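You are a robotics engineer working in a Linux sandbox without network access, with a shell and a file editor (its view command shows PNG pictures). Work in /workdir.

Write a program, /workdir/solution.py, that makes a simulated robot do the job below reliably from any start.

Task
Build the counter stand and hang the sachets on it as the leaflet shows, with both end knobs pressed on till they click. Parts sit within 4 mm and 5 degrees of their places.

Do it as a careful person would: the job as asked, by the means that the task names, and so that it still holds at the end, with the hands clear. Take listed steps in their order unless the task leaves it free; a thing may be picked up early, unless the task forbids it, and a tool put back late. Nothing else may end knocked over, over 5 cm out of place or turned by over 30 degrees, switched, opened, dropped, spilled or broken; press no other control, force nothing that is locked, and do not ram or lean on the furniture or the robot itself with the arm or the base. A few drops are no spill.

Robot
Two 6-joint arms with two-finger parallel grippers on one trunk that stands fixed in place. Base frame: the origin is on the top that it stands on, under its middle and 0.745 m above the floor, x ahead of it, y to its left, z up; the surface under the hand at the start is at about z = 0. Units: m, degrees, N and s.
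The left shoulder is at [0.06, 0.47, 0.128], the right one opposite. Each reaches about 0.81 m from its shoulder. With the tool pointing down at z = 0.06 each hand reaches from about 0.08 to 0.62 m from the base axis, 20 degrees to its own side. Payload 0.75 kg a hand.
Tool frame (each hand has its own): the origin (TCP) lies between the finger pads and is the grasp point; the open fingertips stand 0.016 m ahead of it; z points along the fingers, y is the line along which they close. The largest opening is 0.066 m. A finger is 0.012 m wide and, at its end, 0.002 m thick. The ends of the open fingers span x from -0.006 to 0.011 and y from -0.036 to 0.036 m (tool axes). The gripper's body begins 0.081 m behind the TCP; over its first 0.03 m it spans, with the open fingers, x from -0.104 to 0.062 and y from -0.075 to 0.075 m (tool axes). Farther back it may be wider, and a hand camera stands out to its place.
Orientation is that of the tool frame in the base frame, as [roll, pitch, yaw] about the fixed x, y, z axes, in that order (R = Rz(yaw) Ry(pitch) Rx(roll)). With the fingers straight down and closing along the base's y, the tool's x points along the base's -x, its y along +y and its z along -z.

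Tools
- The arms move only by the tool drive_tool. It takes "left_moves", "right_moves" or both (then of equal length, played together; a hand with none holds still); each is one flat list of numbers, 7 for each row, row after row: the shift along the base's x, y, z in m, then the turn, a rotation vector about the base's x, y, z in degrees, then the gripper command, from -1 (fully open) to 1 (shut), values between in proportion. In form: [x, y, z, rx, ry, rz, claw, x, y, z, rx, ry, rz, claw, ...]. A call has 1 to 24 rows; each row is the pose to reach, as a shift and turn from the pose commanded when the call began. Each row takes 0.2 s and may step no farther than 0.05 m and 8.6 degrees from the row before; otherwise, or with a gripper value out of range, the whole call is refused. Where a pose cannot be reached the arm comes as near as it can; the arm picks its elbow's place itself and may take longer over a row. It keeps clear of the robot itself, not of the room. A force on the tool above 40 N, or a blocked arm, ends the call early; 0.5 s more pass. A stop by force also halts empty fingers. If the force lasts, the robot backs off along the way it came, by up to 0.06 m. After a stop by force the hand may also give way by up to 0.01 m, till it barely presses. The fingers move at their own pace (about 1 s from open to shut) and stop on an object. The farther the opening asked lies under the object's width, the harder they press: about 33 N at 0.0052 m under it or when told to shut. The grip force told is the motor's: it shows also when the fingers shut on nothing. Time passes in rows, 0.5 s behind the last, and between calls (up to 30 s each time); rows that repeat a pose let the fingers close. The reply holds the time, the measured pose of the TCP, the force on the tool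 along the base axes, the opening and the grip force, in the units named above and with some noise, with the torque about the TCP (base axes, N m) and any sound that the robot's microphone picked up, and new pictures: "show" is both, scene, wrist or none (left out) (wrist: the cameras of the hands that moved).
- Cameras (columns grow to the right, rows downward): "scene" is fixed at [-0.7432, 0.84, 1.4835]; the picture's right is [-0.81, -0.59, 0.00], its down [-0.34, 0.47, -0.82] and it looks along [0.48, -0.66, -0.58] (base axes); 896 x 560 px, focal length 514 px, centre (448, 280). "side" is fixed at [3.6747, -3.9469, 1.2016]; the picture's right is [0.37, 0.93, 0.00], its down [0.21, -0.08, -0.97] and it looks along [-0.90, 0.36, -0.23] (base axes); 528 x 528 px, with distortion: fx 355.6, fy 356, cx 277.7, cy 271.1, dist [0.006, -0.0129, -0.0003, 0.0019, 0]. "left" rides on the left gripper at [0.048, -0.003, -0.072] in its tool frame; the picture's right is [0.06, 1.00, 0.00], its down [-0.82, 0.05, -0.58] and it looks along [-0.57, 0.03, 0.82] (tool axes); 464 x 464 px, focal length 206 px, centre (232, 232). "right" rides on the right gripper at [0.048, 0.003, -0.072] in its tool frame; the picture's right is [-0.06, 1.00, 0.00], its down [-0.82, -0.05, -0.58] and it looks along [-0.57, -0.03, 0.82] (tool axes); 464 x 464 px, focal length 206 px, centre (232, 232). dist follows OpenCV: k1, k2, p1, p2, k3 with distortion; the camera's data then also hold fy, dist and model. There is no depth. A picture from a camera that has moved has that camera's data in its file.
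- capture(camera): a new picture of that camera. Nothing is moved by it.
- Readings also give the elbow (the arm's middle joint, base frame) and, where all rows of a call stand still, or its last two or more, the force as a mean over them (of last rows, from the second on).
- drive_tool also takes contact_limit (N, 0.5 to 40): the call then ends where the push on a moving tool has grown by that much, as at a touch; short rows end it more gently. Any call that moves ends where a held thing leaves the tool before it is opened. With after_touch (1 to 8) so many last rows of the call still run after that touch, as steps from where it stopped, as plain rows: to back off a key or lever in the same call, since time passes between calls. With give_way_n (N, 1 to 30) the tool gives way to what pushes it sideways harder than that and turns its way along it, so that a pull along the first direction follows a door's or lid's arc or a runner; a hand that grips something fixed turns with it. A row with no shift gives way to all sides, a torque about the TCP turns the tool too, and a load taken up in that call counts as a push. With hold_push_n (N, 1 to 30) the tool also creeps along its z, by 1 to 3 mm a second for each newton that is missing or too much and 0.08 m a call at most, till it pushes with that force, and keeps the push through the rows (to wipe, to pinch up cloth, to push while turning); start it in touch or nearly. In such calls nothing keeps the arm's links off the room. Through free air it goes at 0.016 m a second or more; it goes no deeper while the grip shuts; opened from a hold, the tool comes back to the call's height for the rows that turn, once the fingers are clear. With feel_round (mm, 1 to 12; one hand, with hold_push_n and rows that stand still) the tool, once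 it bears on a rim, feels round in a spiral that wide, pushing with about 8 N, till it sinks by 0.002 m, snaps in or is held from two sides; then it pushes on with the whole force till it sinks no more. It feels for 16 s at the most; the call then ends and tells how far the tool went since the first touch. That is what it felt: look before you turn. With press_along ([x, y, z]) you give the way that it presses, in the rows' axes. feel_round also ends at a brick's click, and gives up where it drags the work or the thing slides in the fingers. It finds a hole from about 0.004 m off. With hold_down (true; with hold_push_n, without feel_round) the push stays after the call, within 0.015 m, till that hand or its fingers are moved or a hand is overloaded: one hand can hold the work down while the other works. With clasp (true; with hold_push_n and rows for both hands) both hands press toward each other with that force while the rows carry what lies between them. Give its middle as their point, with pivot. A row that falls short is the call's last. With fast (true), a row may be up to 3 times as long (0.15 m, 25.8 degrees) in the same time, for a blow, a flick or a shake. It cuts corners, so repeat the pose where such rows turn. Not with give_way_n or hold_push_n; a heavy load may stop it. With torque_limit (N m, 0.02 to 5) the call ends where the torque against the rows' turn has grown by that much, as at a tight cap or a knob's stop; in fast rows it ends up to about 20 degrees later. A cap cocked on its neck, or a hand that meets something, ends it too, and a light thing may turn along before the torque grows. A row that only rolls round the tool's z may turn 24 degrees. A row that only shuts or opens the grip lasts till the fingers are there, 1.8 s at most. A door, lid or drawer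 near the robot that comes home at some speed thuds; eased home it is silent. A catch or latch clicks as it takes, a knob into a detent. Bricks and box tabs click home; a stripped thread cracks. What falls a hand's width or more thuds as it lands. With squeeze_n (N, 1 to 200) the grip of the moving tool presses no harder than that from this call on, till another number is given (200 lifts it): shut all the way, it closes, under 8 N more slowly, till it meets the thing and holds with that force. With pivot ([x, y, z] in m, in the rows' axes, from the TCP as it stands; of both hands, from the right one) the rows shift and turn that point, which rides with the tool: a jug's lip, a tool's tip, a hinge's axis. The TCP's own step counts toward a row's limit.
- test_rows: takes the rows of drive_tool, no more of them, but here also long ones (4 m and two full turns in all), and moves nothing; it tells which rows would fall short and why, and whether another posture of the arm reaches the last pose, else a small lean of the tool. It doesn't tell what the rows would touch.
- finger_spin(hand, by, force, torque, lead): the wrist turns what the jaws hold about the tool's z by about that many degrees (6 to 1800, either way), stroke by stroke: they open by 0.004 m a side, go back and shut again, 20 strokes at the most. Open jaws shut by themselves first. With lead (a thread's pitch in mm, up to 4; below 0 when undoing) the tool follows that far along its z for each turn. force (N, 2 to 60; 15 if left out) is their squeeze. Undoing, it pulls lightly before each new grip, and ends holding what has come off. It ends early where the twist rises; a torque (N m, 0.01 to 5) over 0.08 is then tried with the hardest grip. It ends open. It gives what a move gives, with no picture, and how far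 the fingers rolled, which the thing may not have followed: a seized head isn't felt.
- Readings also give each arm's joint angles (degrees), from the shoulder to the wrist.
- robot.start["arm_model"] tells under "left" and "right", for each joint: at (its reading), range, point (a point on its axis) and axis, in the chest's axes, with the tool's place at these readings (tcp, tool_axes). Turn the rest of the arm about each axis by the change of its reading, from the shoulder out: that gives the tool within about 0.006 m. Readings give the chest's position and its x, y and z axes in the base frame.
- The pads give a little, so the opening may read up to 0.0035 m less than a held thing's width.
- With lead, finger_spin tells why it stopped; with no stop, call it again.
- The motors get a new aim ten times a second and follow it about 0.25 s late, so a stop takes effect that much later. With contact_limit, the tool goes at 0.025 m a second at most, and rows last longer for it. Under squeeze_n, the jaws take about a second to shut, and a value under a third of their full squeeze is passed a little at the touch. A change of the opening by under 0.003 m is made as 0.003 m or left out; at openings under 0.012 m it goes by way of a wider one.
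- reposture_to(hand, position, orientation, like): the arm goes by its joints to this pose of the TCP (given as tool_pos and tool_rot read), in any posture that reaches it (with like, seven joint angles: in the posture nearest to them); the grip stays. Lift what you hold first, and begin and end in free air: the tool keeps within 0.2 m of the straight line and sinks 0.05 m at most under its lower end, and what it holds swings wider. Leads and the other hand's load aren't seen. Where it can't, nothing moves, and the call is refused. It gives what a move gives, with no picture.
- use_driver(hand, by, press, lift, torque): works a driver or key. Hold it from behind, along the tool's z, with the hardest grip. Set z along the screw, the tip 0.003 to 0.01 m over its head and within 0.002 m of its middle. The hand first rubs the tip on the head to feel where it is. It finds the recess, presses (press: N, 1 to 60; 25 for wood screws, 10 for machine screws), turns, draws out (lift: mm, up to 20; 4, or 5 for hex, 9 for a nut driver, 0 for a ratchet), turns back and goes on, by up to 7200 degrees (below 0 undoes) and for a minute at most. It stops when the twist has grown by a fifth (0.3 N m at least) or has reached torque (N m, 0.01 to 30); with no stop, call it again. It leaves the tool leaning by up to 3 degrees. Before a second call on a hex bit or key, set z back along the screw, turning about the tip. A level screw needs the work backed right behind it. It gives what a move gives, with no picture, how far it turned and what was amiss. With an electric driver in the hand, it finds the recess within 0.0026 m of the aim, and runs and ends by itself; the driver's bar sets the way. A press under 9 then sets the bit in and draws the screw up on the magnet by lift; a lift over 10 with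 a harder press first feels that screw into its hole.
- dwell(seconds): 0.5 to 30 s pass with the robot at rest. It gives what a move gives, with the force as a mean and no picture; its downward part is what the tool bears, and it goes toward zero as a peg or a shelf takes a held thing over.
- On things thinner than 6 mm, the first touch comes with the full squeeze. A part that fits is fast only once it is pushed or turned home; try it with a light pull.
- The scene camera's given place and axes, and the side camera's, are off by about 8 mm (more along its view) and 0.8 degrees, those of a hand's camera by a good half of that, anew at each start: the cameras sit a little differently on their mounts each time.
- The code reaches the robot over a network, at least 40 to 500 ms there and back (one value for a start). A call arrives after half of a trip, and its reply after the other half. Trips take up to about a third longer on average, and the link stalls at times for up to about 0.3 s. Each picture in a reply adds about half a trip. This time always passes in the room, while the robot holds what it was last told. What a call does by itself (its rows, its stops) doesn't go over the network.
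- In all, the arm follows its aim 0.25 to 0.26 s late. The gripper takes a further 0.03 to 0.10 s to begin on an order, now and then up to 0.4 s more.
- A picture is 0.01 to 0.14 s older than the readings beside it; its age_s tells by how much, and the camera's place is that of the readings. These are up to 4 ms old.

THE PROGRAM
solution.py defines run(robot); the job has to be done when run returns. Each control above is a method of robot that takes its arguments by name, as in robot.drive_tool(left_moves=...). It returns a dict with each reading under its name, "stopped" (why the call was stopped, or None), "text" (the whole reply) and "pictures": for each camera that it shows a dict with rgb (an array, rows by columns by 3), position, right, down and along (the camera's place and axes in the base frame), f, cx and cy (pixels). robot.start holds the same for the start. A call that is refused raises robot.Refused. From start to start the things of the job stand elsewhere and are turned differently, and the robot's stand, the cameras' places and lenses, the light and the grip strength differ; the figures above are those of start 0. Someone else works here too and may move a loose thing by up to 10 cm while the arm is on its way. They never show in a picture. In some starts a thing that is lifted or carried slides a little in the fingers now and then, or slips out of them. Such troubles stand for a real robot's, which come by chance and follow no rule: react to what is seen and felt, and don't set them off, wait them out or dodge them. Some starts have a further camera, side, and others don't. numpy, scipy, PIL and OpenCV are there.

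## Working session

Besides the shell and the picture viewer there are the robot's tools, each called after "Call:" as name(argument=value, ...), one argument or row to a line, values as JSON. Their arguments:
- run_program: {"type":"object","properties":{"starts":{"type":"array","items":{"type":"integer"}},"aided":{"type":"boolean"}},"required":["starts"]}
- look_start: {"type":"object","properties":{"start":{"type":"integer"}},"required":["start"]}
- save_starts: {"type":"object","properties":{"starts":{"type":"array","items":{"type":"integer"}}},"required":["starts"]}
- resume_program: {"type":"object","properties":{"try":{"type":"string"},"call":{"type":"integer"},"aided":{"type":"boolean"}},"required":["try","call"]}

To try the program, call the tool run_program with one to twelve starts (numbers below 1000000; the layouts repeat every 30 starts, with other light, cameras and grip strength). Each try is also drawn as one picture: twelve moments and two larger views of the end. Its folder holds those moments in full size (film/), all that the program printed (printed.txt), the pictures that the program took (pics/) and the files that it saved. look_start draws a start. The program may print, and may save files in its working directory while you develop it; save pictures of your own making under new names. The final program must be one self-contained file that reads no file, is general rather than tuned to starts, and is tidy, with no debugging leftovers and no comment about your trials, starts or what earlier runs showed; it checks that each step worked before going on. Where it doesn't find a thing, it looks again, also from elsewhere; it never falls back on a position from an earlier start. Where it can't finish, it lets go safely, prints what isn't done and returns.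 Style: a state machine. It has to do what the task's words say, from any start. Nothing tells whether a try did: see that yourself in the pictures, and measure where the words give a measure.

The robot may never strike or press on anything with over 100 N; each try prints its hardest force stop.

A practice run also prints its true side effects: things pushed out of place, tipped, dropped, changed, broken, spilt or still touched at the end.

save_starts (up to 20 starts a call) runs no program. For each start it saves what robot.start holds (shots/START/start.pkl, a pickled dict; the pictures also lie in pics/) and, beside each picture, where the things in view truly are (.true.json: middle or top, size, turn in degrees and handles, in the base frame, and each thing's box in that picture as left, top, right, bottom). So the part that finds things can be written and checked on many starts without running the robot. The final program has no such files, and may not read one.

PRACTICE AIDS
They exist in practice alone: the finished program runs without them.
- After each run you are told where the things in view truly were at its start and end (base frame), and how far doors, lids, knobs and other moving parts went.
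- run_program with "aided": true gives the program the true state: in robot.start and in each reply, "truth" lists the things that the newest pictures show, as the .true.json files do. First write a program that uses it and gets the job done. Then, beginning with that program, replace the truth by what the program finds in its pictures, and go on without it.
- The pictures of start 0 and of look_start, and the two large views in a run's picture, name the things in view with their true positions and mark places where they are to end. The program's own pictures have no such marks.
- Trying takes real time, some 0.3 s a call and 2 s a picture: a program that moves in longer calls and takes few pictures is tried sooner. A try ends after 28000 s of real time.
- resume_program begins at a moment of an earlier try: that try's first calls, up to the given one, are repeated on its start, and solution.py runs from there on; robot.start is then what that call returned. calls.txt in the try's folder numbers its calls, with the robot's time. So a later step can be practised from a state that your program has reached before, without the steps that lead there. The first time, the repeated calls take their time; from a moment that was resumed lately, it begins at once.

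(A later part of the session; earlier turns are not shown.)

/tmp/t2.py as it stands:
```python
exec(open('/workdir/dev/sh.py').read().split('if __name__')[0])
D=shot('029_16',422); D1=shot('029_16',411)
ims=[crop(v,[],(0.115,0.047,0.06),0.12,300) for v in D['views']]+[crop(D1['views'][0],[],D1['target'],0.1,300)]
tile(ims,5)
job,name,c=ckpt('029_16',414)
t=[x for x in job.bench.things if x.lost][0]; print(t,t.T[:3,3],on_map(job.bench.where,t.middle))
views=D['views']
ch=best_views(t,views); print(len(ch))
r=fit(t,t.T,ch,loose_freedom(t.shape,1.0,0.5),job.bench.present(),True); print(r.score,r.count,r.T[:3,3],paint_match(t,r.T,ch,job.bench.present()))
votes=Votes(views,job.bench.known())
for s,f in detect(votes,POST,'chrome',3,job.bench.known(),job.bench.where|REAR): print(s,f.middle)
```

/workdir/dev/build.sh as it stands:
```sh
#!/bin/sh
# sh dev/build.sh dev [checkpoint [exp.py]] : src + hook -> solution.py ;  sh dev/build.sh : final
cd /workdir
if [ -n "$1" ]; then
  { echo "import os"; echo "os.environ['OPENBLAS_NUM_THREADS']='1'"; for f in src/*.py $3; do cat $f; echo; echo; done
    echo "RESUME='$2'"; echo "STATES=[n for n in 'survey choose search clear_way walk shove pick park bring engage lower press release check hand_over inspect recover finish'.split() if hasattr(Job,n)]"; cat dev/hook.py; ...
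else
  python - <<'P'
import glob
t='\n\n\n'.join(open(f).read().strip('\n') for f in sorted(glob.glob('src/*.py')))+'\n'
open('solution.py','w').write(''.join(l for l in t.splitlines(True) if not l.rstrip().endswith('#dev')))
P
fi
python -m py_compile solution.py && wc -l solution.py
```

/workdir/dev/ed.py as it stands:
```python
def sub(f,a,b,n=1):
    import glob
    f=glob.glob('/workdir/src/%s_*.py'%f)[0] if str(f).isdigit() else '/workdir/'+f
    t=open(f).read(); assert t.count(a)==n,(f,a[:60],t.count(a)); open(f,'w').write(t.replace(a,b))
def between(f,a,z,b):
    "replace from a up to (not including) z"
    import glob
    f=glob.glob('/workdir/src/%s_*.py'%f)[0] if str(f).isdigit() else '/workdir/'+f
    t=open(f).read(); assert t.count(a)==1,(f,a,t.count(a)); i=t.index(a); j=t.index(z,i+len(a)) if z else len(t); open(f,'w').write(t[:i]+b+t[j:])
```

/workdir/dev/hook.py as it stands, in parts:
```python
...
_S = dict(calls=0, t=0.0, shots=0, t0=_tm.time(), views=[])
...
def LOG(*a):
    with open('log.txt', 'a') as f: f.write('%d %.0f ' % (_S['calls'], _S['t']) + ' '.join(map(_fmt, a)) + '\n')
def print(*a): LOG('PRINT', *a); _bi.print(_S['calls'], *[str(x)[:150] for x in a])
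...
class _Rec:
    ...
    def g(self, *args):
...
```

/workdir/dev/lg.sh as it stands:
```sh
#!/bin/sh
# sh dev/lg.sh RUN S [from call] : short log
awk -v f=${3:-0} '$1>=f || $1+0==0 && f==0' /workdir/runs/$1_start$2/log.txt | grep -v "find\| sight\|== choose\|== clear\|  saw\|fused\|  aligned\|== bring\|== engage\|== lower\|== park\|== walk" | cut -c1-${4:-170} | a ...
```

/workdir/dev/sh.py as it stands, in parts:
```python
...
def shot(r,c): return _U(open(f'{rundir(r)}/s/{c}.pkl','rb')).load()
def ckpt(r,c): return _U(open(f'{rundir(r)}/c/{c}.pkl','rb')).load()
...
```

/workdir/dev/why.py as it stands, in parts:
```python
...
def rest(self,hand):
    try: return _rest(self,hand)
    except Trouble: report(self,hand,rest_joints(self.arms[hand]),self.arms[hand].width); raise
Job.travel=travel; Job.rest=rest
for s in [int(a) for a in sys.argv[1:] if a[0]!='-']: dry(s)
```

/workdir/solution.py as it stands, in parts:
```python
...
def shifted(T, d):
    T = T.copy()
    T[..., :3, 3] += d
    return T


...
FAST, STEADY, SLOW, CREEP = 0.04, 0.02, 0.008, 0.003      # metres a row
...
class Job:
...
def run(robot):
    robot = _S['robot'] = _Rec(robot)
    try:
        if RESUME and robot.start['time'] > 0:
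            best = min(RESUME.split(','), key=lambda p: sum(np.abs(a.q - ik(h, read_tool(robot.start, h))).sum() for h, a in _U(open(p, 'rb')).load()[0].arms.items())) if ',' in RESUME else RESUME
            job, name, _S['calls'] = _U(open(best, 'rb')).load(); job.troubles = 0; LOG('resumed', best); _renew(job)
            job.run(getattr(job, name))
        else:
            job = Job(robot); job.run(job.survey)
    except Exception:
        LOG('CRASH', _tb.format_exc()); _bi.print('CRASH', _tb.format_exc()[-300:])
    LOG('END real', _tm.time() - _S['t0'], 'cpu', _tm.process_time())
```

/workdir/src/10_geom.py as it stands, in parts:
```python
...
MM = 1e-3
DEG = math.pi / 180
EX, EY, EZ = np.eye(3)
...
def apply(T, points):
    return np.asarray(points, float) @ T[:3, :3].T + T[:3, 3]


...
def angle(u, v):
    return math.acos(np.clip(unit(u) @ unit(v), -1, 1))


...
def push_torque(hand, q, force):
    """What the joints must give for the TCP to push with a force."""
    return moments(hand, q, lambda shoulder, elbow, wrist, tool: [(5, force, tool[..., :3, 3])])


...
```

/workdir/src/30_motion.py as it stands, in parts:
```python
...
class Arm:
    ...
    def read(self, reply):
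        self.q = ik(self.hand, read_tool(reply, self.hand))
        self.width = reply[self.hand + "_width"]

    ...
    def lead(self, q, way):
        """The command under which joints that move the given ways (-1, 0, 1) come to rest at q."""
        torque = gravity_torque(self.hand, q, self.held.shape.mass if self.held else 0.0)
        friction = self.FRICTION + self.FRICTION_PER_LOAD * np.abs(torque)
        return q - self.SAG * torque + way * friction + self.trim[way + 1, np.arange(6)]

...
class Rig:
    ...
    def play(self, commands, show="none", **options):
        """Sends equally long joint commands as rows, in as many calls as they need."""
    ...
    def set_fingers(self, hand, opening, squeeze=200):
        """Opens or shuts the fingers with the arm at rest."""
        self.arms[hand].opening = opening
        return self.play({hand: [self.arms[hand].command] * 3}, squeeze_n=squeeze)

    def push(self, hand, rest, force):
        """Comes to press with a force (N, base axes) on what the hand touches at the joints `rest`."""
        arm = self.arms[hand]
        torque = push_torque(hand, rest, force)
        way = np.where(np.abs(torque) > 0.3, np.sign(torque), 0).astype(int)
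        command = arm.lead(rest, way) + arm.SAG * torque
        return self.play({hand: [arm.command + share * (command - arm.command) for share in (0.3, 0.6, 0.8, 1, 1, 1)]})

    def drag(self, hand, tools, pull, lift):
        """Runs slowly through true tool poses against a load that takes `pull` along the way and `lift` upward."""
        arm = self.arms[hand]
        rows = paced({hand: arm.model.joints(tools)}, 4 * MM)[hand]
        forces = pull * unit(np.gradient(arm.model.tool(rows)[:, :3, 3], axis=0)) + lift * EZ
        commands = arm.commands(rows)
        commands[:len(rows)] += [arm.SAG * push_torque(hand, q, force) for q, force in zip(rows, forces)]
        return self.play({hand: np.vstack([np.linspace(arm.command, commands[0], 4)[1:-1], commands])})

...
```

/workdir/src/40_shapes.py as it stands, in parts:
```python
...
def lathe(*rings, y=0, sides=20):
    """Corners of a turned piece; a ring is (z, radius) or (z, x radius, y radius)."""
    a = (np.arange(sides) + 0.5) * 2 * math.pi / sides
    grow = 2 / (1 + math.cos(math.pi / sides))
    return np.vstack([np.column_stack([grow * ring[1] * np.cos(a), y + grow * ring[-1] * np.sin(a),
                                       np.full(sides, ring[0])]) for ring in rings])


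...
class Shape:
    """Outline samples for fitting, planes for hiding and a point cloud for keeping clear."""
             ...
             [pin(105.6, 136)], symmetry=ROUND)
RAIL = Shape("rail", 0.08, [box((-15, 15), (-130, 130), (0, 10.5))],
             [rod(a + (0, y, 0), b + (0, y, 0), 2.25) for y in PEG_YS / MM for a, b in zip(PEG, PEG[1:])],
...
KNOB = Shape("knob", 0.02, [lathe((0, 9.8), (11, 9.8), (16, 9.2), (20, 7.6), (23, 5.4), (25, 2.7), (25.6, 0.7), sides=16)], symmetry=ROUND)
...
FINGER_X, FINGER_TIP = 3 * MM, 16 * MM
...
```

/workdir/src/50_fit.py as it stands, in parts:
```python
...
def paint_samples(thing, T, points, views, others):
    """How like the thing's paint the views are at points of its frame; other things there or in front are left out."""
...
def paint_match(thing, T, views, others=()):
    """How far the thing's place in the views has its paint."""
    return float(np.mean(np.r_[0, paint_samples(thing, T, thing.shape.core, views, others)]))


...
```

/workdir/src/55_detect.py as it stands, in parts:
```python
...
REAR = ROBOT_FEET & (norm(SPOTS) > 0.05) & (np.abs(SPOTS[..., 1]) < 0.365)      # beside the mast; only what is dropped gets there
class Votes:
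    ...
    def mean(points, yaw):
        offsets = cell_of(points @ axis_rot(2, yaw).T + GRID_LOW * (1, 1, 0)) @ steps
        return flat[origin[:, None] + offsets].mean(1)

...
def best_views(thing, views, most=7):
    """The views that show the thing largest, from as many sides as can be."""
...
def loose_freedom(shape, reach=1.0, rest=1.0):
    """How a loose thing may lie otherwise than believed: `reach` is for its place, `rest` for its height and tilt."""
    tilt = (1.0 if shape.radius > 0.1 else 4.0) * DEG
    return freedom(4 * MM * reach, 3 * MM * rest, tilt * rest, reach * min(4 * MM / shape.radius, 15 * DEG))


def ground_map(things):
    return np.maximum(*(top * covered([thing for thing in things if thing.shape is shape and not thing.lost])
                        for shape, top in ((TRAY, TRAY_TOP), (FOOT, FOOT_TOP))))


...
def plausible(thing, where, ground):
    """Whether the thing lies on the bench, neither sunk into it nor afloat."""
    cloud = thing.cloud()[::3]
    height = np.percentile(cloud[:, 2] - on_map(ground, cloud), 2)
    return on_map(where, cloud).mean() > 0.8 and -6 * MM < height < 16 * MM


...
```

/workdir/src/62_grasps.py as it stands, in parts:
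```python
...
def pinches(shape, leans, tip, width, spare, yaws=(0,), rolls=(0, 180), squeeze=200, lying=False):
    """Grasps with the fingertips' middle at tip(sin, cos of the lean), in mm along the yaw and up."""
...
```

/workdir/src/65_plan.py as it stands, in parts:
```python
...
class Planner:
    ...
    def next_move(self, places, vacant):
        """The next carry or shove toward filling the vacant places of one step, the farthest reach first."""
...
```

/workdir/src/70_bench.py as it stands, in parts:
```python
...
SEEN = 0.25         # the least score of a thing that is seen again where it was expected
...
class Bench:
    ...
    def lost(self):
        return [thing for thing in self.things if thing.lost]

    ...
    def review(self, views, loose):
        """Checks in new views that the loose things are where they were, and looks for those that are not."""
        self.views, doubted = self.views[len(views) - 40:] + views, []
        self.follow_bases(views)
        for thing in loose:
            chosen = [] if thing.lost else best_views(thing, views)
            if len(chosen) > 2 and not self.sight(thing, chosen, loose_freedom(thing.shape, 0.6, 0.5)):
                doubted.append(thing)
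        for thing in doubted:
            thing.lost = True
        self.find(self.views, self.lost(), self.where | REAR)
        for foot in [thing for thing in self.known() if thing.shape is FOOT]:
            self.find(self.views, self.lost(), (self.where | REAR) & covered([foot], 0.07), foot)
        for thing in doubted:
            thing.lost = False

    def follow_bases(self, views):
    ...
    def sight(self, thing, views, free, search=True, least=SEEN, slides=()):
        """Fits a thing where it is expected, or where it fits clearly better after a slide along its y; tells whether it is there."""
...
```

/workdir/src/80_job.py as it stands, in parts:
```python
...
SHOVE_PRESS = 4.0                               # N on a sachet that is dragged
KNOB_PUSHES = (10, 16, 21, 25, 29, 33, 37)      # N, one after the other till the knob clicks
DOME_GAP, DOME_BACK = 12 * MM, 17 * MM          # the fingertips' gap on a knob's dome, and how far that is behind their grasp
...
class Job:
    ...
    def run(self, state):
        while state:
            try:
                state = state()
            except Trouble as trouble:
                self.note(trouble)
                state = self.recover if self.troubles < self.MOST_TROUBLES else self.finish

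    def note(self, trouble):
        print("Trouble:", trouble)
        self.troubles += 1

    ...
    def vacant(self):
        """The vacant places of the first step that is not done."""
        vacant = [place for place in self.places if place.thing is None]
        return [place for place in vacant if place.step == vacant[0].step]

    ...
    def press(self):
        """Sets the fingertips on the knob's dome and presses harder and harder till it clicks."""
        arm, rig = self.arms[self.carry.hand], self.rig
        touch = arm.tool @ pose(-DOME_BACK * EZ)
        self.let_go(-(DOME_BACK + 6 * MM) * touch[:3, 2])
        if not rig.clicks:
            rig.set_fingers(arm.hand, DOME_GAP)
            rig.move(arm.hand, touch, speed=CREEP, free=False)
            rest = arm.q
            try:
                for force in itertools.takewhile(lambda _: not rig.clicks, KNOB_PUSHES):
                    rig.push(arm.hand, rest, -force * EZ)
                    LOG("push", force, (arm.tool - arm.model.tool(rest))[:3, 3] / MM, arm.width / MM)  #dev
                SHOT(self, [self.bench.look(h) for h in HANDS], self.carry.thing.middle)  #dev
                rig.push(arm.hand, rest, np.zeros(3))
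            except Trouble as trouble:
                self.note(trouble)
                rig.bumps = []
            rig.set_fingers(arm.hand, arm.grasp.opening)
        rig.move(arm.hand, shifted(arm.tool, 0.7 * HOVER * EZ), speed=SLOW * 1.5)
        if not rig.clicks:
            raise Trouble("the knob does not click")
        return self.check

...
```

```bash
cd /workdir && sed -n 1,48p src/62_grasps.py && python - <<'P'
exec(open('dev/ed.py').read())
between(30,'    def push(self, hand, rest, force):','    def drag(','''    def push(self, hand, rest, force, sway=0.0):
        """Comes to press with a force (N, base axes) on what the hand touches at the joints `rest`, then sways it in a spiral."""
        arm, turns = self.arms[hand], np.linspace(0, 1, 17)[:1 + 16 * (sway > 0), None]
        forces = force + sway * np.sqrt(turns) * (np.cos(4 * math.pi * turns) * EX + np.sin(4 * math.pi * turns) * EY)
        torques = [push_torque(hand, rest, force) for force in forces]
        commands = [arm.lead(rest, np.int32(np.sign(torque) * (np.abs(torque) > 0.3))) + arm.SAG * torque for torque in torques]
        rising = [arm.command + share * (commands[0] - arm.command) for share in (0.3, 0.6, 0.8, 1)]
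        return self.play({hand: rising + commands + commands[:1]})

''')
sub(80,'''KNOB_PUSHES = (10, 16, 21, 25, 29, 33, 37)      # N, one after the other till the knob clicks''',
'''KNOB_PUSHES = ((10, 0), (16, 0), (21, 0), (25, 0), (25, 3), (29, 5), (33, 6), (36, 4))     # N down and sideways, till the knob clicks''')
sub(80,'''                for force in itertools.takewhile(lambda _: not rig.clicks, KNOB_PUSHES):
                    rig.push(arm.hand, rest, -force * EZ)
                    LOG("push", force, ''','''                for force, sway in itertools.takewhile(lambda _: not rig.clicks, KNOB_PUSHES):
                    rig.push(arm.hand, rest, -force * EZ, sway)
                    LOG("push", force, sway, np.array(_S["reply"][arm.hand + "_contact_force"]), ''')
sub(80,'presses harder and harder till it clicks."""','presses harder and harder, and sways it if it jams, till it clicks."""')
sub(50,'''    """How far the thing's place in the views has its paint."""
    return float(np.mean(np.r_[0, paint_samples(thing, T, thing.shape.core, views, others)]))
''','''    """How far the thing's place in the views has its paint; the shaft of a standing chrome post may mirror the bench."""
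    spots = [thing.shape.core] + [POST_FLANGES] * bool(thing.colour == "chrome" and T[2, 2] > 0.9)
    return max(float(np.mean(np.r_[0, paint_samples(thing, T, points, views, others)])) for points in spots)
''')
sub(40,'''RAIL = Shape("rail"''','''POST_FLANGES = lathe((3, 11.5), (105.6, 11.5))
RAIL = Shape("rail"''')
sub(70,'''            chosen = [] if thing.lost else best_views(thing, views)
            if len(chosen) > 2 and not self.sight(thing, chosen, loose_freedom(thing.shape, 0.6, 0.5)):
                doubted.append(thing)
''','''            chosen = [] if thing.lost and thing.searches > 1 else best_views(thing, views)
            if len(chosen) > 2:
                seen = self.sight(thing, chosen, loose_freedom(thing.shape, 0.6, 0.5), least=SEEN + 0.15 * thing.lost)
                doubted += [thing] * (not seen and not thing.lost)
                thing.lost = thing.lost and not (seen and plausible(thing, self.where | REAR, ground_map(self.things)))
''')
P
grep -n "def lathe" -A8 src/40_shapes.py; python /tmp/t2.py
```

```text
# ----------------------------------------------------------------------------
# Grasps (tool poses in the thing's frame) and the places that the leaflet shows.
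# ----------------------------------------------------------------------------
Grasp = namedtuple("Grasp", "G width opening squeeze lying back cost")
HOVER = 0.05        # how far over a grasp the hand stops to look, and how far it lifts or backs off


def pinches(shape, leans, tip, width, spare, yaws=(0,), rolls=(0, 180), squeeze=200, lying=False):
    """Grasps with the fingertips' middle at tip(sin, cos of the lean), in mm along the yaw and up."""
    grasps = []
    for yaw, lean, roll in itertools.product(np.radians(yaws), np.radians(leans), np.radians(rolls)):
        ahead, up = tip(math.sin(lean), math.cos(lean))
        R = hand_axes(yaw, lean, roll)
        G = pose(axis_rot(2, yaw) @ (ahead, 0, up) * MM - R @ (FINGER_X, 0, FINGER_TIP), R)
        body = cKDTree(shape.cloud).query(apply(G, BODY_BALLS[:, :3]))[0] - BODY_BALLS[:, 3]
        if body.min() > 3 * MM:
            grasps.append(Grasp(G, width * MM, min((width + spare) * MM, WIDEST), squeeze, lying,
                                -R[:, 2] if lying else EZ, 0.0 if lying else 1.5 * lean ** 2))
    return grasps


STANDING_GRASPS = {
    FOOT: pinches(FOOT, (0, 15, 28, 40), lambda s, c: (9 * s, 16.5 + 5 * s), 9, 22,
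                  [side * yaw for side in (1, -1) for yaw in range(60, 121, 15)]),
    POST: pinches(POST, (0, 15, 28, 40), lambda s, c: (11 * s, 108.5 + 5 * s), 9, 20),
    RAIL: pinches(RAIL, (0, 15, 28, 40), lambda s, c: (5 * s, 1.5 + 5 * s), 30, 10, (90, -90)),
    HEADER: pinches(HEADER, (0, 15, 28, 40, 50), lambda s, c: (12 * s, 34), 3, 20, (90,)),
    SACHET: pinches(SACHET, (0, 12, 24, 35, 45), lambda s, c: (7 * s - 16, 67 + 3 * s), 3, 11, (90,)),
    KNOB: pinches(KNOB, (0, 15, 30), lambda s, c: (6 * s, 3.5 + 5 * s), 20, 16)}
LYING_GRASPS = {        # those off the middle or leaning aside are for things in tight spots
    POST: [grasp._replace(cost=abs(along - 62) / 40 + abs(yaw) / 25) for along in (62, 30, 84) for yaw in (0, 15, -15, 26, -26)
           for grasp in pinches(POST, (45, 60, 75, 90, 115), lambda s, c: (12 - 0.28 * abs(yaw) - (3 if yaw else 5) * abs(c), along - 10 * c),
                                17.4, 18 - abs(yaw) / 5, [yaw], lying=True)],
    HEADER: [grasp for yaw in (0, 25, -25, 45, -45)
             for grasp in pinches(HEADER, [90], lambda s, c: (-3 - abs(yaw) / 7, 4), 8, 10, [yaw], (90, -90), lying=True)],
    SACHET: [grasp._replace(cost=abs(along - 30) / 10 + abs(yaw) / 6) for along in (30, 44) for yaw in (0, 7, -7)
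             for grasp in pinches(SACHET, (45, 55, 70, 90, 115), lambda s, c: (7.5 - 0.3 * abs(yaw) - 5 * abs(c), along - 6 * c),
                                  44, 22 - abs(yaw), [yaw], squeeze=6, lying=True)],
    KNOB: [grasp._replace(cost=abs(yaw) / 10) for yaw in (0, 14, -14)
           for grasp in pinches(KNOB, (45, 60, 90, 115), lambda s, c: (8 - 0.25 * abs(yaw) - 5 * abs(c), 2.5 + 5 * s), 20, 16, [yaw], lying=True)]}


def grasps_of(shape, T):
    return (STANDING_GRASPS if T[2, 2] > math.cos(40 * DEG) else LYING_GRASPS).get(shape, [])


def underhand(shape, grasp):
    """Whether a finger is under the thing when that is upright, so that it is let go once it is on its pins."""
25:def lathe(*rings, y=0, sides=20):
26-    """Corners of a turned piece; a ring is (z, radius) or (z, x radius, y radius)."""
27-    a = (np.arange(sides) + 0.5) * 2 * math.pi / sides
28-    grow = 2 / (1 + math.cos(math.pi / sides))
29-    return np.vstack([np.column_stack([grow * ring[1] * np.cos(a), y + grow * ring[-1] * np.sin(a),
30-                                       np.full(sides, ring[0])]) for ring in rings])
31-
32-
33-def rod(a, b, radius):
chrome post [0.117 0.047 0.001] True
4
0.4769993584653407 239 [ 0.116  0.05  -0.   ] 0.28159240018712345
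0.3375677499005525 [0.504 0.067 0.026]
0.27737495160295095 [0.486 0.185 0.026]
0.20942386603233545 [ 0.212 -0.561  0.069]
```

```bash
cd /workdir && python - <<'P'
exec(open('dev/ed.py').read())
sub(40,'POST_FLANGES = lathe((3, 11.5), (105.6, 11.5))','POST_FLANGES = lathe((3, 11.5), (105.6, 11.5)) * MM')
sub(70,'''            chosen = [] if thing.lost and thing.searches > 1 else best_views(thing, views)
            if len(chosen) > 2:
                seen = self.sight(thing, chosen, loose_freedom(thing.shape, 0.6, 0.5), least=SEEN + 0.15 * thing.lost)
                doubted += [thing] * (not seen and not thing.lost)
                thing.lost = thing.lost and not (seen and plausible(thing, self.where | REAR, ground_map(self.things)))
''','''            chosen = [] if thing.lost else best_views(thing, views)
            if len(chosen) > 2 and not self.sight(thing, chosen, loose_freedom(thing.shape, 0.6, 0.5)):
                doubted.append(thing)
''')
sub(70,'''        for thing in doubted:
            thing.lost = False

''','''        for thing in doubted:
            thing.lost = False
        for thing in self.lost():
            chosen = best_views(thing, views) if plausible(thing, self.where | REAR, ground_map(self.things)) else []
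            if len(chosen) > 2 and self.sight(thing, chosen, loose_freedom(thing.shape, 0.6, 0.5), least=0.4):
                thing.lost, thing.searches = False, 0

''')
sub(62,'''    KNOB: pinches(KNOB, (0, 15, 30), lambda s, c: (6 * s, 3.5 + 5 * s), 20, 16)}''',
'''    KNOB: [grasp._replace(cost=8 * grasp.cost) for grasp in pinches(KNOB, (0, 7, 15, 30), lambda s, c: (6 * s, 3.5 + 5 * s), 20, 16)]}''')
P
python /tmp/t2.py; cat > /tmp/t3.py <<'P'
exec(open('/workdir/dev/sh.py').read().split('if __name__')[0])
for run in sorted(glob.glob('runs/029_*'))+sorted(glob.glob('runs/026_*')):
    for l in open(run+'/log.txt'):
        if '== pick' in l and 'gold knob step' in l:
            job,name,_=ckpt(run[5:],int(l.split()[0]))
            for x in job.bench.things: vars(x).setdefault('shoves',0)
            c=job.planner.next_move(job.places,job.vacant())
            print(run[5:],l.split()[4],l.split()[-3:],'->',c.hand,round(angle(c.grasp.G[:3,2],-EZ)/DEG),round(c.cost,2),c.place is not None)
P
python /tmp/t3.py; sh dev/build.sh dev /workdir/runs/029_start14/c/770.pkl
```

```text
chrome post [0.117 0.047 0.001] True
4
0.4769993584653407 239 [ 0.116  0.05  -0.   ] 0.743084538389336
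0.4570751579477855 [0.116 0.049 0.068]
0.3375677499005525 [0.504 0.067 0.026]
0.27737495160295095 [0.486 0.185 0.026]
029_start13 left ['15', 'cost', '0.31'] -> left 7 0.51 True
029_start13 right ['15', 'cost', '0.11'] -> left 7 0.76 True
029_start14 left ['15', 'cost', '0.17'] -> left 15 0.89 True
029_start14 right ['15', 'cost', '0.21'] -> left 15 1.32 True
029_start14 right ['15', 'cost', '0.12'] -> right 7 0.34 True
029_start14 right ['30', 'cost', '0.45'] -> right 7 0.32 True
029_start15 left ['15', 'cost', '0.14'] -> left 15 0.86 True
029_start15 right ['15', 'cost', '0.12'] -> left 15 1.01 True
029_start18 left ['15', 'cost', '0.12'] -> left 7 0.36 True
029_start18 right ['15', 'cost', '0.22'] -> left 7 0.62 True
029_start20 left ['15', 'cost', '0.41'] -> left 15 1.13 True
029_start20 left ['15', 'cost', '0.17'] -> left 15 0.89 True
029_start20 left ['15', 'cost', '0.16'] -> left 15 0.88 True
029_start20 right ['0', 'cost', '0.28'] -> left 15 0.87 True
026_start0 left ['15', 'cost', '0.32'] -> left 15 1.04 True
026_start0 right ['15', 'cost', '0.15'] -> left 15 0.84 True
026_start2 left ['15', 'cost', '0.12'] -> left 15 0.84 True
026_start2 right ['0', 'cost', '0.27'] -> left 15 0.9 True
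026_start27 right ['15', 'cost', '0.11'] -> right 7 0.41 True
026_start27 left ['15', 'cost', '0.52'] -> right 7 0.73 True
026_start27 left ['15', 'cost', '0.11'] -> left 7 0.25 True
026_start5 left ['15', 'cost', '0.30'] -> left 15 1.02 True
026_start5 right ['0', 'cost', '0.30'] -> left 15 0.93 True
2982 solution.py
```

Call:
resume_program(
  try="029_start14",
  call=770,
)

```text
start 14: the program ran to its end; ended at 1558 s after 22 calls; force stops 0; side effects: none; picture: runs/030_start14/film.png
truly, at the start (base frame, m): stand foot middle [0.343, -0.077, 0.016], turned -169.0 degrees; post middle [0.246, 0.077, 0.076], turned 39.0 degrees; post middle [0.244, -0.283, 0.076], turned 171.0 degrees; peg rail middle [0.422, 0.211, 0.015], turned 96.0 degrees; hazelnut sachet middle [0.158, 0.141, 0.009], turned -79.0 degrees; pistachio sachet middle [0.222, -0.523, 0.053], turned 135.0 degrees; chickpea sachet middle [0.331, 0.308, 0.053], turned -90.0 degrees; raisin sachet middle [0.316, -0.513, 0.053], turned -93.0 degrees; post middle [0.288, 0.146, 0.076], turned 27.0 degrees; post middle [0.268, -0.364, 0.076], turned -32.0 degrees; peg rail middle [0.411, -0.41, 0.015], turned -93.0 degrees; raisin sachet middle [0.331, 0.236, 0.053], turned -90.0 degrees; chickpea sachet middle [0.32, -0.441, 0.053], turned -93.0 degrees; pistachio sachet middle [0.328, -0.297, 0.053], turned -93.0 degrees; hazelnut sachet middle [0.331, 0.092, 0.053], turned -90.0 degrees; header sign middle [0.478, -0.414, 0.039], turned -93.0 degrees
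truly, at the end (base frame, m): stand foot middle [0.269, -0.094, 0.016], turned -81.0 degrees; post middle [0.287, 0.025, 0.082], turned 51.0 degrees; post middle [0.322, -0.202, 0.082], turned 169.0 degrees; peg rail middle [0.281, -0.092, 0.243], turned -81.0 degrees; hazelnut sachet middle [0.288, -0.185, 0.207], turned 99.0 degrees; pistachio sachet middle [0.278, -0.124, 0.207], turned -80.0 degrees; chickpea sachet middle [0.267, -0.063, 0.207], turned -81.0 degrees; raisin sachet middle [0.288, -0.185, 0.09], turned 99.0 degrees; post middle [0.287, 0.025, 0.199], turned 27.0 degrees; post middle [0.322, -0.202, 0.199], turned -18.0 degrees; peg rail middle [0.281, -0.092, 0.126], turned -81.0 degrees; raisin sachet middle [0.258, -0.002, 0.207], turned -81.0 degrees; chickpea sachet middle [0.278, -0.123, 0.09], turned -81.0 degrees; pistachio sachet middle [0.269, -0.062, 0.09], turned -81.0 degrees; hazelnut sachet middle [0.259, -0.001, 0.09], turned -81.0 degrees; header sign middle [0.305, -0.088, 0.279], turned -81.0 degrees
792 The stand is built.
```

```bash
cd /workdir; sh dev/lg.sh 030 14 0 200; for s in 13 14 15 16 18 20; do echo S$s; grep "inspect step\|TRUE\| left \[" runs/029_start$s/log.txt | awk '/inspect step/{printf "%s %s %s %s %s %s %s; ", $6,$8,$9,$10,$11,$12,""} /TRUE/&&NF>12{print; }' | cut -c1-420; done
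```

```text
770 0 resumed /workdir/runs/029_start14/c/770.pkl
770 0 == press
775 1521 push 10 0 [0.5 -0.9 11.5] [-0.6 -0.8 -0.7] 11.90
776 1523 push 16 0 [-0.4 -2.1 14.9] [-0.5 -1.6 -1.5] 11.90
777 1525 push 21 0 [-0.6 -1.9 18.2] [-0.3 -1.7 -1.7] 11.90
778 1527 REPLY drive_tool heard: snap
778 1527 push 25 0 [0.6 -0.5 25.4] [-0.3 -1.9 -2.3] 12.30
783 1535 == check
783 1535 == inspect
786 1538 inspect step 7, purple sachet True [0.8 -0.1 0.5] 0.71
786 1538 inspect step 7, blue sachet True [1.2 -0.3 1.6] 1.46
789 1544 inspect step 7, green sachet True [-0.4 -1.5 0.9] 2.13
789 1544 inspect step 7, orange sachet True [0.2 0.3 3.1] 1.44
789 1544 == finish
792 1558 PRINT The stand is built.
792 1558 END real 2379.54 cpu 5.06
S13
orange True [-0.1 -1.6 1.0] 1.19 ; green True [-0.3 -0.7 0.9] 2.24 ; blue True [0.1 0.8 3.0] 4.71 ; purple True [-1.7 -0.3 0.1] 3.19 ; 351 687 TRUE haze[-1 1 1 y-1 t0] rais[-2 0 1 y-2 t0] chic[-1 1 1 y-4 t0] pist[-0 0 1 y0 t0]
orange True [0.2 -2.1 0.4] 2.90 ; green True [-0.1 -3.4 -0.1] 3.94 ; blue True [-0.6 -1.9 -0.7] 1.89 ; purple True [-1.9 -1.4 -0.8] 3.34 ; 395 758 TRUE haze[0 -0 1 y-1 t0] rais[-1 0 1 y-3 t1] chic[-1 1 1 y0 t0] pist[-0 0 1 y0 t0]
purple True [-0.7 0.2 0.6] 1.21 ; blue True [0.7 0.7 0.4] 1.37 ; green True [0.4 -0.0 1.3] 3.11 ; orange True [-0.2 -0.4 0.1] 1.92 ; 730 1314 TRUE haze[0 -0 1 y-1 t0] pist[0 -0 1 y-1 t0] chic[-0 -1 1 y0 t0] rais[-2 0 1 y-3 t0] rais[-2 -0 1 y0 t0] chic[-1 -0 1 y0 t0] pist[-0 0 1 y0 t0] haze[-0 -1 1 y-1 t0]
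purple True [-0.9 0.8 -0.3] 0.95 ; blue True [0.5 1.2 -0.2] 2.23 ; green True [1.1 0.4 1.1] 1.60 ; orange True [-0.1 -0.3 0.3] 1.36 ; 851 1518 TRUE haze[0 -0 1 y-1 t0] pist[0 -0 1 y0 t0] chic[-0 0 1 y0 t0] rais[-2 0 1 y-2 t0] rais[-1 -0 1 y-1 t0] chic[-1 1 1 y0 t0] pist[-0 0 1 y0 t0] haze[-0 0 1 y0 t0]
854 1530 TRUE post[-0 -0 0 y0 t0] post[-0 -0 0 y0 t0] peg [-1 1 -0 y0 t0] haze[0 -0 1 y-1 t0] pist[0 -0 1 y0 t0] chic[-0 0 1 y0 t0] rais[-2 0 1 y-2 t0] post[-0 -0 0 y0 t0] post[-0 1 0 y0 t0] peg [-1 1 -0 y0 t0] rais[-1 -0 1 y-1 t0] chic[-1 1 1 y0 t0] pist[-0 0 1 y0 t0] haze[-0 0 1 y0 t0] head[1 1 0 y0 t0]
S14
orange True [0.5 1.5 -1.8] 0.72 ; green True [0.0 2.2 -1.0] 1.06 ; blue True [-0.5 -2.8 -1.2] 2.22 ; purple True [-0.5 -0.1 0.1] 1.87 ; 324 654 TRUE rais[-2 -0 1 y0 t0] chic[-1 0 1 y0 t0] pist[-2 -1 1 y0 t0] haze[-2 -0 1 y0 t0]
purple True [1.5 0.9 -0.6] 0.66 ; blue True [1.2 0.7 0.2] 0.95 ; green True [-0.4 -1.1 -0.9] 1.44 ; orange True [-0.8 0.8 1.0] 1.46 ; 666 1324 TRUE haze[-2 -0 1 y0 t0] pist[-1 0 1 y1 t0] chic[0 0 1 y0 t0] rais[-2 -0 1 y0 t0] rais[-1 -1 1 y-1 t0] chic[-1 0 1 y0 t0] pist[-2 -1 1 y0 t0] haze[-2 -0 1 y0 t0]
885 1701 TRUE post[-1 0 0 y0 t0] post[-0 -0 0 y0 t0] peg [-1 -0 -0 y0 t0] haze[-2 -0 1 y0 t0] pist[-1 0 1 y0 t0] chic[0 0 1 y0 t0] rais[-2 -0 1 y0 t0] post[-1 0 0 y0 t0] post[-0 -0 0 y0 t0] peg [-1 -0 -0 y0 t0] rais[-1 0 1 y0 t0] chic[-1 -1 1 y0 t0] pist[-2 -1 1 y0 t0] haze[-2 -0 1 y0 t0] head[-1 -0 0 y0 t0]
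S15
orange True [0.9 -1.6 2.3] 1.52 ; green True [-1.3 0.2 -0.2] 1.95 ; blue True [-0.0 -0.6 1.3] 1.84 ; purple True [-1.6 -0.3 -0.3] 3.09 ; 317 512 TRUE haze[-0 -1 1 y1 t0] rais[-2 -1 1 y-3 t0] chic[0 -1 1 y0 t0] pist[-1 -1 1 y-1 t0]
purple True [-0.0 0.1 0.4] 1.82 ; blue True [0.1 -0.8 1.0] 2.21 ; green True [0.4 0.3 0.2] 2.14 ; orange True [-0.5 1.1 1.6] 3.98 ; 621 974 TRUE haze[-0 -1 1 y1 t0] pist[-1 -0 1 y-1 t0] chic[-0 -0 1 y-1 t0] rais[-2 -1 1 y-2 t0] rais[-0 -0 1 y0 t0] chic[0 -1 1 y0 t0] pist[-1 -1 1 y-1 t0] haze[-2 -0 1 y-4 t0]
purple True [0.2 -0.3 0.6] 1.63 ; blue True [0.6 -0.3 0.7] 2.39 ; green True [-0.4 -0.3 -0.7] 2.55 ; orange True [-0.9 0.5 0.3] 3.81 ; 740 1146 TRUE haze[-0 -1 1 y1 t0] pist[-1 -0 1 y-1 t0] chic[-0 -0 1 y-1 t0] rais[-2 -1 1 y-2 t0] rais[-0 -0 1 y0 t0] chic[0 -1 1 y0 t0] pist[-1 -1 1 y-1 t0] haze[-2 -0 1 y-3 t0]
743 1156 TRUE post[1 -1 0 y0 t0] post[-0 -1 0 y0 t0] peg [-0 -1 -0 y0 t0] haze[-0 -1 1 y1 t0] pist[-1 -0 1 y-1 t0] chic[-0 -0 1 y-1 t0] rais[-2 -1 1 y-2 t0] post[0 -1 0 y0 t0] post[-1 -1 0 y0 t0] peg [-0 -1 -0 y0 t0] rais[-0 -0 1 y0 t0] chic[0 -1 1 y0 t0] pist[-1 -1 1 y-1 t0] haze[-2 -0 1 y-3 t0] head[-0 -1 0 y1 t0]
S16
orange True [0.5 1.6 -1.3] 1.86 ; green True [1.5 5.9 -2.1] 3.98 ; blue True [-0.3 -1.4 0.5] 1.51 ; purple True [-0.4 -0.9 0.5] 2.23 ; 403 876 TRUE chic[-1 0 1 y0 t0] rais[-2 -1 1 y-1 t1] pist[-1 0 1 y0 t0] haze[-1 -1 1 y0 t0]
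561 1375 TRUE post[-0 -0 0 y0 t0] post[-1 -0 0 y0 t0] chic[-1 0 1 y0 t0] rais[-2 -1 1 y-1 t0] post[-0 -0 0 y0 t0] peg [-1 -1 -0 y0 t0] pist[-1 0 1 y0 t0] haze[-1 0 1 y0 t0]
S18
orange True [1.8 -0.4 0.0] 1.45 ; green True [-1.1 -1.0 1.8] 2.30 ; blue True [-0.1 -1.4 1.8] 1.90 ; purple True [-1.4 -0.1 0.8] 1.55 ; 353 600 TRUE haze[-1 -0 1 y-1 t0] rais[-2 -0 1 y0 t0] chic[-1 -0 1 y-2 t0] pist[-2 -0 1 y-2 t0]
purple True [1.8 -0.2 1.2] 1.26 ; blue True [-0.1 1.8 0.0] 1.74 ; green True [-0.1 1.2 1.4] 1.61 ; orange True [-1.0 0.2 0.5] 1.92 ; 611 970 TRUE haze[-1 -0 1 y-1 t0] pist[-1 1 1 y-1 t0] chic[-1 1 1 y0 t0] rais[-2 -0 1 y0 t0] rais[0 -0 1 y0 t0] chic[-1 -0 1 y-1 t0] pist[-2 -0 1 y-2 t0] haze[-1 -0 1 y1 t0]
purple True [2.2 -0.3 1.4] 1.00 ; blue True [0.2 0.8 0.1] 1.64 ; green True [0.4 1.3 1.5] 2.66 ; orange True [-0.3 -0.1 0.8] 2.19 ; 745 1165 TRUE haze[-1 -0 1 y-1 t0] pist[-1 -0 1 y-1 t0] chic[-1 -0 1 y0 t0] rais[-2 -1 1 y0 t0] rais[0 -0 1 y0 t0] chic[-1 -1 1 y-1 t0] pist[-2 -0 1 y-2 t0] haze[-1 -0 1 y1 t0]
748 1176 TRUE post[-1 -0 0 y0 t0] post[-0 -0 0 y0 t0] peg [-0 -0 -0 y0 t0] haze[-1 -0 1 y-1 t0] pist[-1 -0 1 y-1 t0] chic[-1 -0 1 y0 t0] rais[-2 -1 1 y0 t0] post[-1 -0 0 y0 t0] post[-0 -0 0 y0 t0] peg [-0 -0 -0 y0 t0] rais[0 -0 1 y0 t0] chic[-1 -1 1 y-1 t0] pist[-2 -0 1 y-2 t0] haze[-1 -0 1 y1 t0] head[-0 -0 0 y0 t0]
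S20
orange True [-0.6 -0.3 1.2] 3.97 ; green True [-0.2 0.8 0.7] 1.54 ; blue True [-1.0 -0.1 1.2] 3.64 ; purple True [-1.5 -0.0 0.7] 1.11 ; 362 737 TRUE haze[-2 -1 1 y4 t0] pist[-1 -1 1 y0 t0] rais[-2 -1 1 y0 t0] chic[-1 -1 1 y-3 t0]
purple True [-0.4 0.7 -0.0] 1.77 ; blue True [-0.0 0.5 0.5] 2.88 ; green True [-0.4 -1.6 0.0] 1.42 ; orange True [-0.6 -0.4 1.1] 1.24 ; 617 1178 TRUE haze[-2 -1 1 y4 t0] pist[-2 -1 1 y0 t0] chic[-2 -1 1 y2 t0] rais[-2 -1 1 y0 t0] rais[-2 -1 1 y1 t0] chic[-2 -1 1 y-3 t0] pist[-2 -1 1 y-1 t0] haze[-1 -1 1 y-1 t0]
purple True [-1.2 0.1 0.4] 1.52 ; blue True [-0.2 -0.0 0.5] 2.47 ; green True [-1.4 -2.7 -0.1] 2.21 ; orange True [-0.4 0.3 0.6] 1.34 ; 833 1561 TRUE haze[-3 0 1 y4 t0] pist[-2 0 1 y0 t0] chic[-2 0 1 y2 t0] rais[-2 0 1 y0 t0] rais[-3 0 1 y1 t0] chic[-2 0 1 y-3 t0] pist[-2 0 1 y-1 t0] haze[-1 -1 1 y0 t0]
837 1575 TRUE post[-1 -0 0 y0 t0] post[-1 -0 0 y0 t0] peg [-1 0 -0 y0 t0] haze[-3 0 1 y4 t0] pist[-2 0 1 y0 t0] chic[-2 0 1 y2 t0] rais[-2 0 1 y0 t0] post[-1 -0 0 y0 t0] post[-0 -0 0 y0 t0] peg [-2 -1 -0 y0 t0] rais[-3 0 1 y1 t0] chic[-2 0 1 y-3 t0] pist[-2 0 1 y-1 t0] haze[-1 -1 1 y0 t0] head[0 1 0 y0 t0]
```

```bash
cd /workdir && cat > /tmp/exp.py <<'P'
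_press = Job.press
def _p(self):
    rig = self.rig; mv = rig.move; n = [0]
    def move(hand, *poses, **k):
        if k.get('speed') == CREEP: poses = [shifted(poses[0], OFF * MM)]
        return mv(hand, *poses, **k)
    rig.move = move
    try: _press(self)
    except Trouble as t: print(t)
    return None
Job.press = _p
OFF = np.array([-2.0, 1.5, 0])
P
sh dev/build.sh dev /workdir/runs/029_start14/c/770.pkl /tmp/exp.py; python - <<'P'
t=open('/workdir/solution.py').read().replace("STATES=[n for n in 'survey choose search clear_way walk shove pick park bring engage lower press release check hand_over inspect recover finish'.split() if hasattr(Job,n)]","STATES=[]")
t=t.replace("job.run(getattr(job, name))","_S['job']=job; job.run(getattr(job, name))")
open('/workdir/solution.py','w').write(t)
P
```

```text
2996 solution.py
```

Call:
resume_program(
  try="029_start14",
  call=770,
)

```text
start 14: the program ran to its end; ended at 1551 s after 16 calls; force stops 0; side effects: none; picture: runs/031_start14/film.png
truly, at the start (base frame, m): stand foot middle [0.343, -0.077, 0.016], turned -169.0 degrees; post middle [0.246, 0.077, 0.076], turned 39.0 degrees; post middle [0.244, -0.283, 0.076], turned 171.0 degrees; peg rail middle [0.422, 0.211, 0.015], turned 96.0 degrees; hazelnut sachet middle [0.158, 0.141, 0.009], turned -79.0 degrees; pistachio sachet middle [0.222, -0.523, 0.053], turned 135.0 degrees; chickpea sachet middle [0.331, 0.308, 0.053], turned -90.0 degrees; raisin sachet middle [0.316, -0.513, 0.053], turned -93.0 degrees; post middle [0.288, 0.146, 0.076], turned 27.0 degrees; post middle [0.268, -0.364, 0.076], turned -32.0 degrees; peg rail middle [0.411, -0.41, 0.015], turned -93.0 degrees; raisin sachet middle [0.331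, 0.236, 0.053], turned -90.0 degrees; chickpea sachet middle [0.32, -0.441, 0.053], turned -93.0 degrees; pistachio sachet middle [0.328, -0.297, 0.053], turned -93.0 degrees; hazelnut sachet middle [0.331, 0.092, 0.053], turned -90.0 degrees; header sign middle [0.478, -0.414, 0.039], turned -93.0 degrees
truly, at the end (base frame, m): stand foot middle [0.269, -0.094, 0.016], turned -81.0 degrees; post middle [0.287, 0.025, 0.082], turned 51.0 degrees; post middle [0.322, -0.202, 0.082], turned 169.0 degrees; peg rail middle [0.281, -0.092, 0.243], turned -81.0 degrees; hazelnut sachet middle [0.288, -0.185, 0.207], turned 99.0 degrees; pistachio sachet middle [0.278, -0.124, 0.207], turned -81.0 degrees; chickpea sachet middle [0.267, -0.063, 0.207], turned -81.0 degrees; raisin sachet middle [0.287, -0.185, 0.09], turned 99.0 degrees; post middle [0.287, 0.025, 0.199], turned 27.0 degrees; post middle [0.321, -0.202, 0.199], turned -19.0 degrees; peg rail middle [0.281, -0.092, 0.126], turned -81.0 degrees; raisin sachet middle [0.258, -0.002, 0.207], turned -81.0 degrees; chickpea sachet middle [0.278, -0.123, 0.09], turned -81.0 degrees; pistachio sachet middle [0.269, -0.062, 0.09], turned -81.0 degrees; hazelnut sachet middle [0.259, -0.001, 0.09], turned -81.0 degrees; header sign middle [0.304, -0.088, 0.279], turned -81.0 degrees
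```

```bash
cd /workdir; sh dev/lg.sh 031 14 0 200
```

```text
770 0 resumed /workdir/runs/029_start14/c/770.pkl
775 1521 push 10 0 [0.7 -1.8 10.9] [0.0 -0.6 -0.6] 11.90
776 1523 push 16 0 [-0.2 -1.3 15.4] [0.7 -2.1 -1.8] 12.30
777 1525 push 21 0 [1.8 0.0 20.7] [0.9 -1.9 -1.9] 12.30
778 1527 push 25 0 [0.7 -2.6 21.4] [0.5 -2.4 -1.9] 12.30
779 1532 push 25 3 [1.0 -0.3 23.5] [1.0 -2.2 -2.0] 12.30
780 1538 push 29 5 [1.3 0.3 26.7] [0.7 -2.6 -2.0] 12.30
781 1543 REPLY drive_tool heard: snap
781 1543 push 33 6 [0.4 -1.4 27.6] [0.4 -2.3 -2.8] 12.90
786 1550 END real 208.39 cpu 1.83
```

```bash
cd /workdir && python - <<'P'
exec(open('dev/ed.py').read())
sub(80,'((10, 0), (16, 0), (21, 0), (25, 0), (25, 3), (29, 5), (33, 6), (36, 4))','((10, 0), (16, 0), (21, 0), (25, 0), (28, 3), (32, 5), (36, 6), (39, 5))')
sub(80,'''            except Trouble as trouble:
                self.note(trouble)
                rig.bumps = []
            rig.set_fingers(arm.hand, arm.grasp.opening)''','''            except Trouble:
                rig.bumps = []
            rig.set_fingers(arm.hand, arm.grasp.opening)''')
P
awk '$1>=100 && $1<=160' runs/029_start16/log.txt | grep -v "choose\|  saw\|aligned\|base " | cut -c1-130 | head -40; python dev/sh.py 029_16 105 107 124 126 -z 0.08
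```

```text
103 277 sight grey foot 0.76 67 0.98 [3.6 -4.4 -1.0] 0.07
103 277 foot [293.4 -97.7] -179.37 planned [289.8 -93.6] -180.00
103 277 == clear_way
103 277 == pick left black post step 2, black post lean 45 cost 0.98
105 293 sight black post 0.72 67 0.95 [0.3 -0.4 1.0] 89.32
107 296 sight black post 0.61 64 0.78 [-0.0 -0.3 0.1] 89.11
109 300 grip 22.70 17.40 [-0.1 0.5 0.5]
111 305 PRINT Trouble: the fingers did not close on the black post
111 305 == recover
111 305 == search
120 328 sight grey foot 0.78 302 0.94 [-0.8 -0.6 0.2] 0.30
120 328 sight orange sachet 0.73 168 0.57 [0.3 -1.0 1.0] 90.05
120 328 sight orange sachet 0.64 219 0.87 [-0.5 0.0 2.1] 0.64
120 328 sight blue sachet 0.83 88 0.56 [1.3 -0.4 0.6] 1.34
120 328 sight chrome post 0.53 227 0.26 [0.3 -0.4 0.7] 0.12
120 328 sight gold knob 0.80 43 0.92 [0.3 -0.3 0.5] 1.19
120 328 find black post 0.67 [150.2 125.5 15.2] 90.15
120 328 == pick left black post step 2, black post lean 45 cost 0.98
123 350 sight black post 0.75 68 0.95 [-0.1 -0.5 0.3] 89.32
125 353 sight black post 0.57 63 0.82 [-0.1 0.1 -0.1] 89.20
128 359 grip 23.00 17.40 [-0.6 1.0 -0.2]
130 364 PRINT Trouble: the fingers did not close on the black post
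130 364 == recover
130 364 == search
139 387 sight grey foot 0.77 302 0.93 [-0.3 0.1 0.3] 0.38
139 387 sight orange sachet 0.73 170 0.57 [-0.1 -0.0 0.3] 90.07
139 387 sight orange sachet 0.63 215 0.85 [-0.1 0.1 0.7] 0.71
139 387 sight blue sachet 0.87 86 0.56 [-0.2 0.1 0.3] 1.83
139 387 sight chrome post 0.52 228 0.27 [-0.0 0.2 0.2] 0.25
139 387 sight gold knob 0.84 42 0.94 [-0.1 0.0 0.1] 1.98
139 387 find black post 0.69 [150.3 125.7 15.1] 90.13
139 387 == pick left black post step 2, black post lean 60 cost 0.99
143 413 sight black post 0.68 61 0.98 [0.4 -0.3 0.3] 88.90
145 415 sight black post 0.63 71 0.98 [0.1 -0.1 0.1] 88.65
147 420 grip 16.60 17.40 [-0.2 0.3 -0.5]
149 422 sight black post 0.77 54 0.96 [-3.9 0.4 1.4] 88.88
149 422 == bring
156 438 == engage
159 443 poised [-0.7 -0.3 -0.9] 0.56Traceback (most recent call last):
  File "/workdir/dev/sh.py", line 27, in <module>
    D=shot(r,a)
  File "/workdir/dev/sh.py", line 10, in shot
    def shot(r,c): return _U(open(f'{rundir(r)}/s/{c}.pkl','rb')).load()
                             ~~~~^^^^^^^^^^^^^^^^^^^^^^^^^^^^^^^
FileNotFoundError: [Errno 2] No such file or directory: '/workdir/runs/029_start16/s/124.pkl'
```

```bash
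cd /workdir && python dev/sh.py 029_16 105 107 125 145 -z 0.08; python - <<'P'
exec(open('/workdir/dev/sh.py').read().split('if __name__')[0])
for c in (107,125,145):
    D=shot('029_16',c); g=D['carry'].grasp; print(c,np.round(apply(g.G,(FINGER_X,0,FINGER_TIP))/MM,1),np.round(g.G[:3,:3],2).tolist(),g.opening)
P
```

```text
107 [ 8.5  0.  76.9] [[0.71, 0.0, 0.71], [0.0, -1.0, 0.0], [0.71, 0.0, -0.71]] 0.0354
125 [ 8.5  0.  76.9] [[0.71, 0.0, 0.71], [0.0, -1.0, 0.0], [0.71, 0.0, -0.71]] 0.0354
145 [ 6.1  1.6 57. ] [[-0.48, -0.26, 0.84], [-0.13, 0.97, 0.22], [-0.87, 0.0, -0.5]] 0.0324
```

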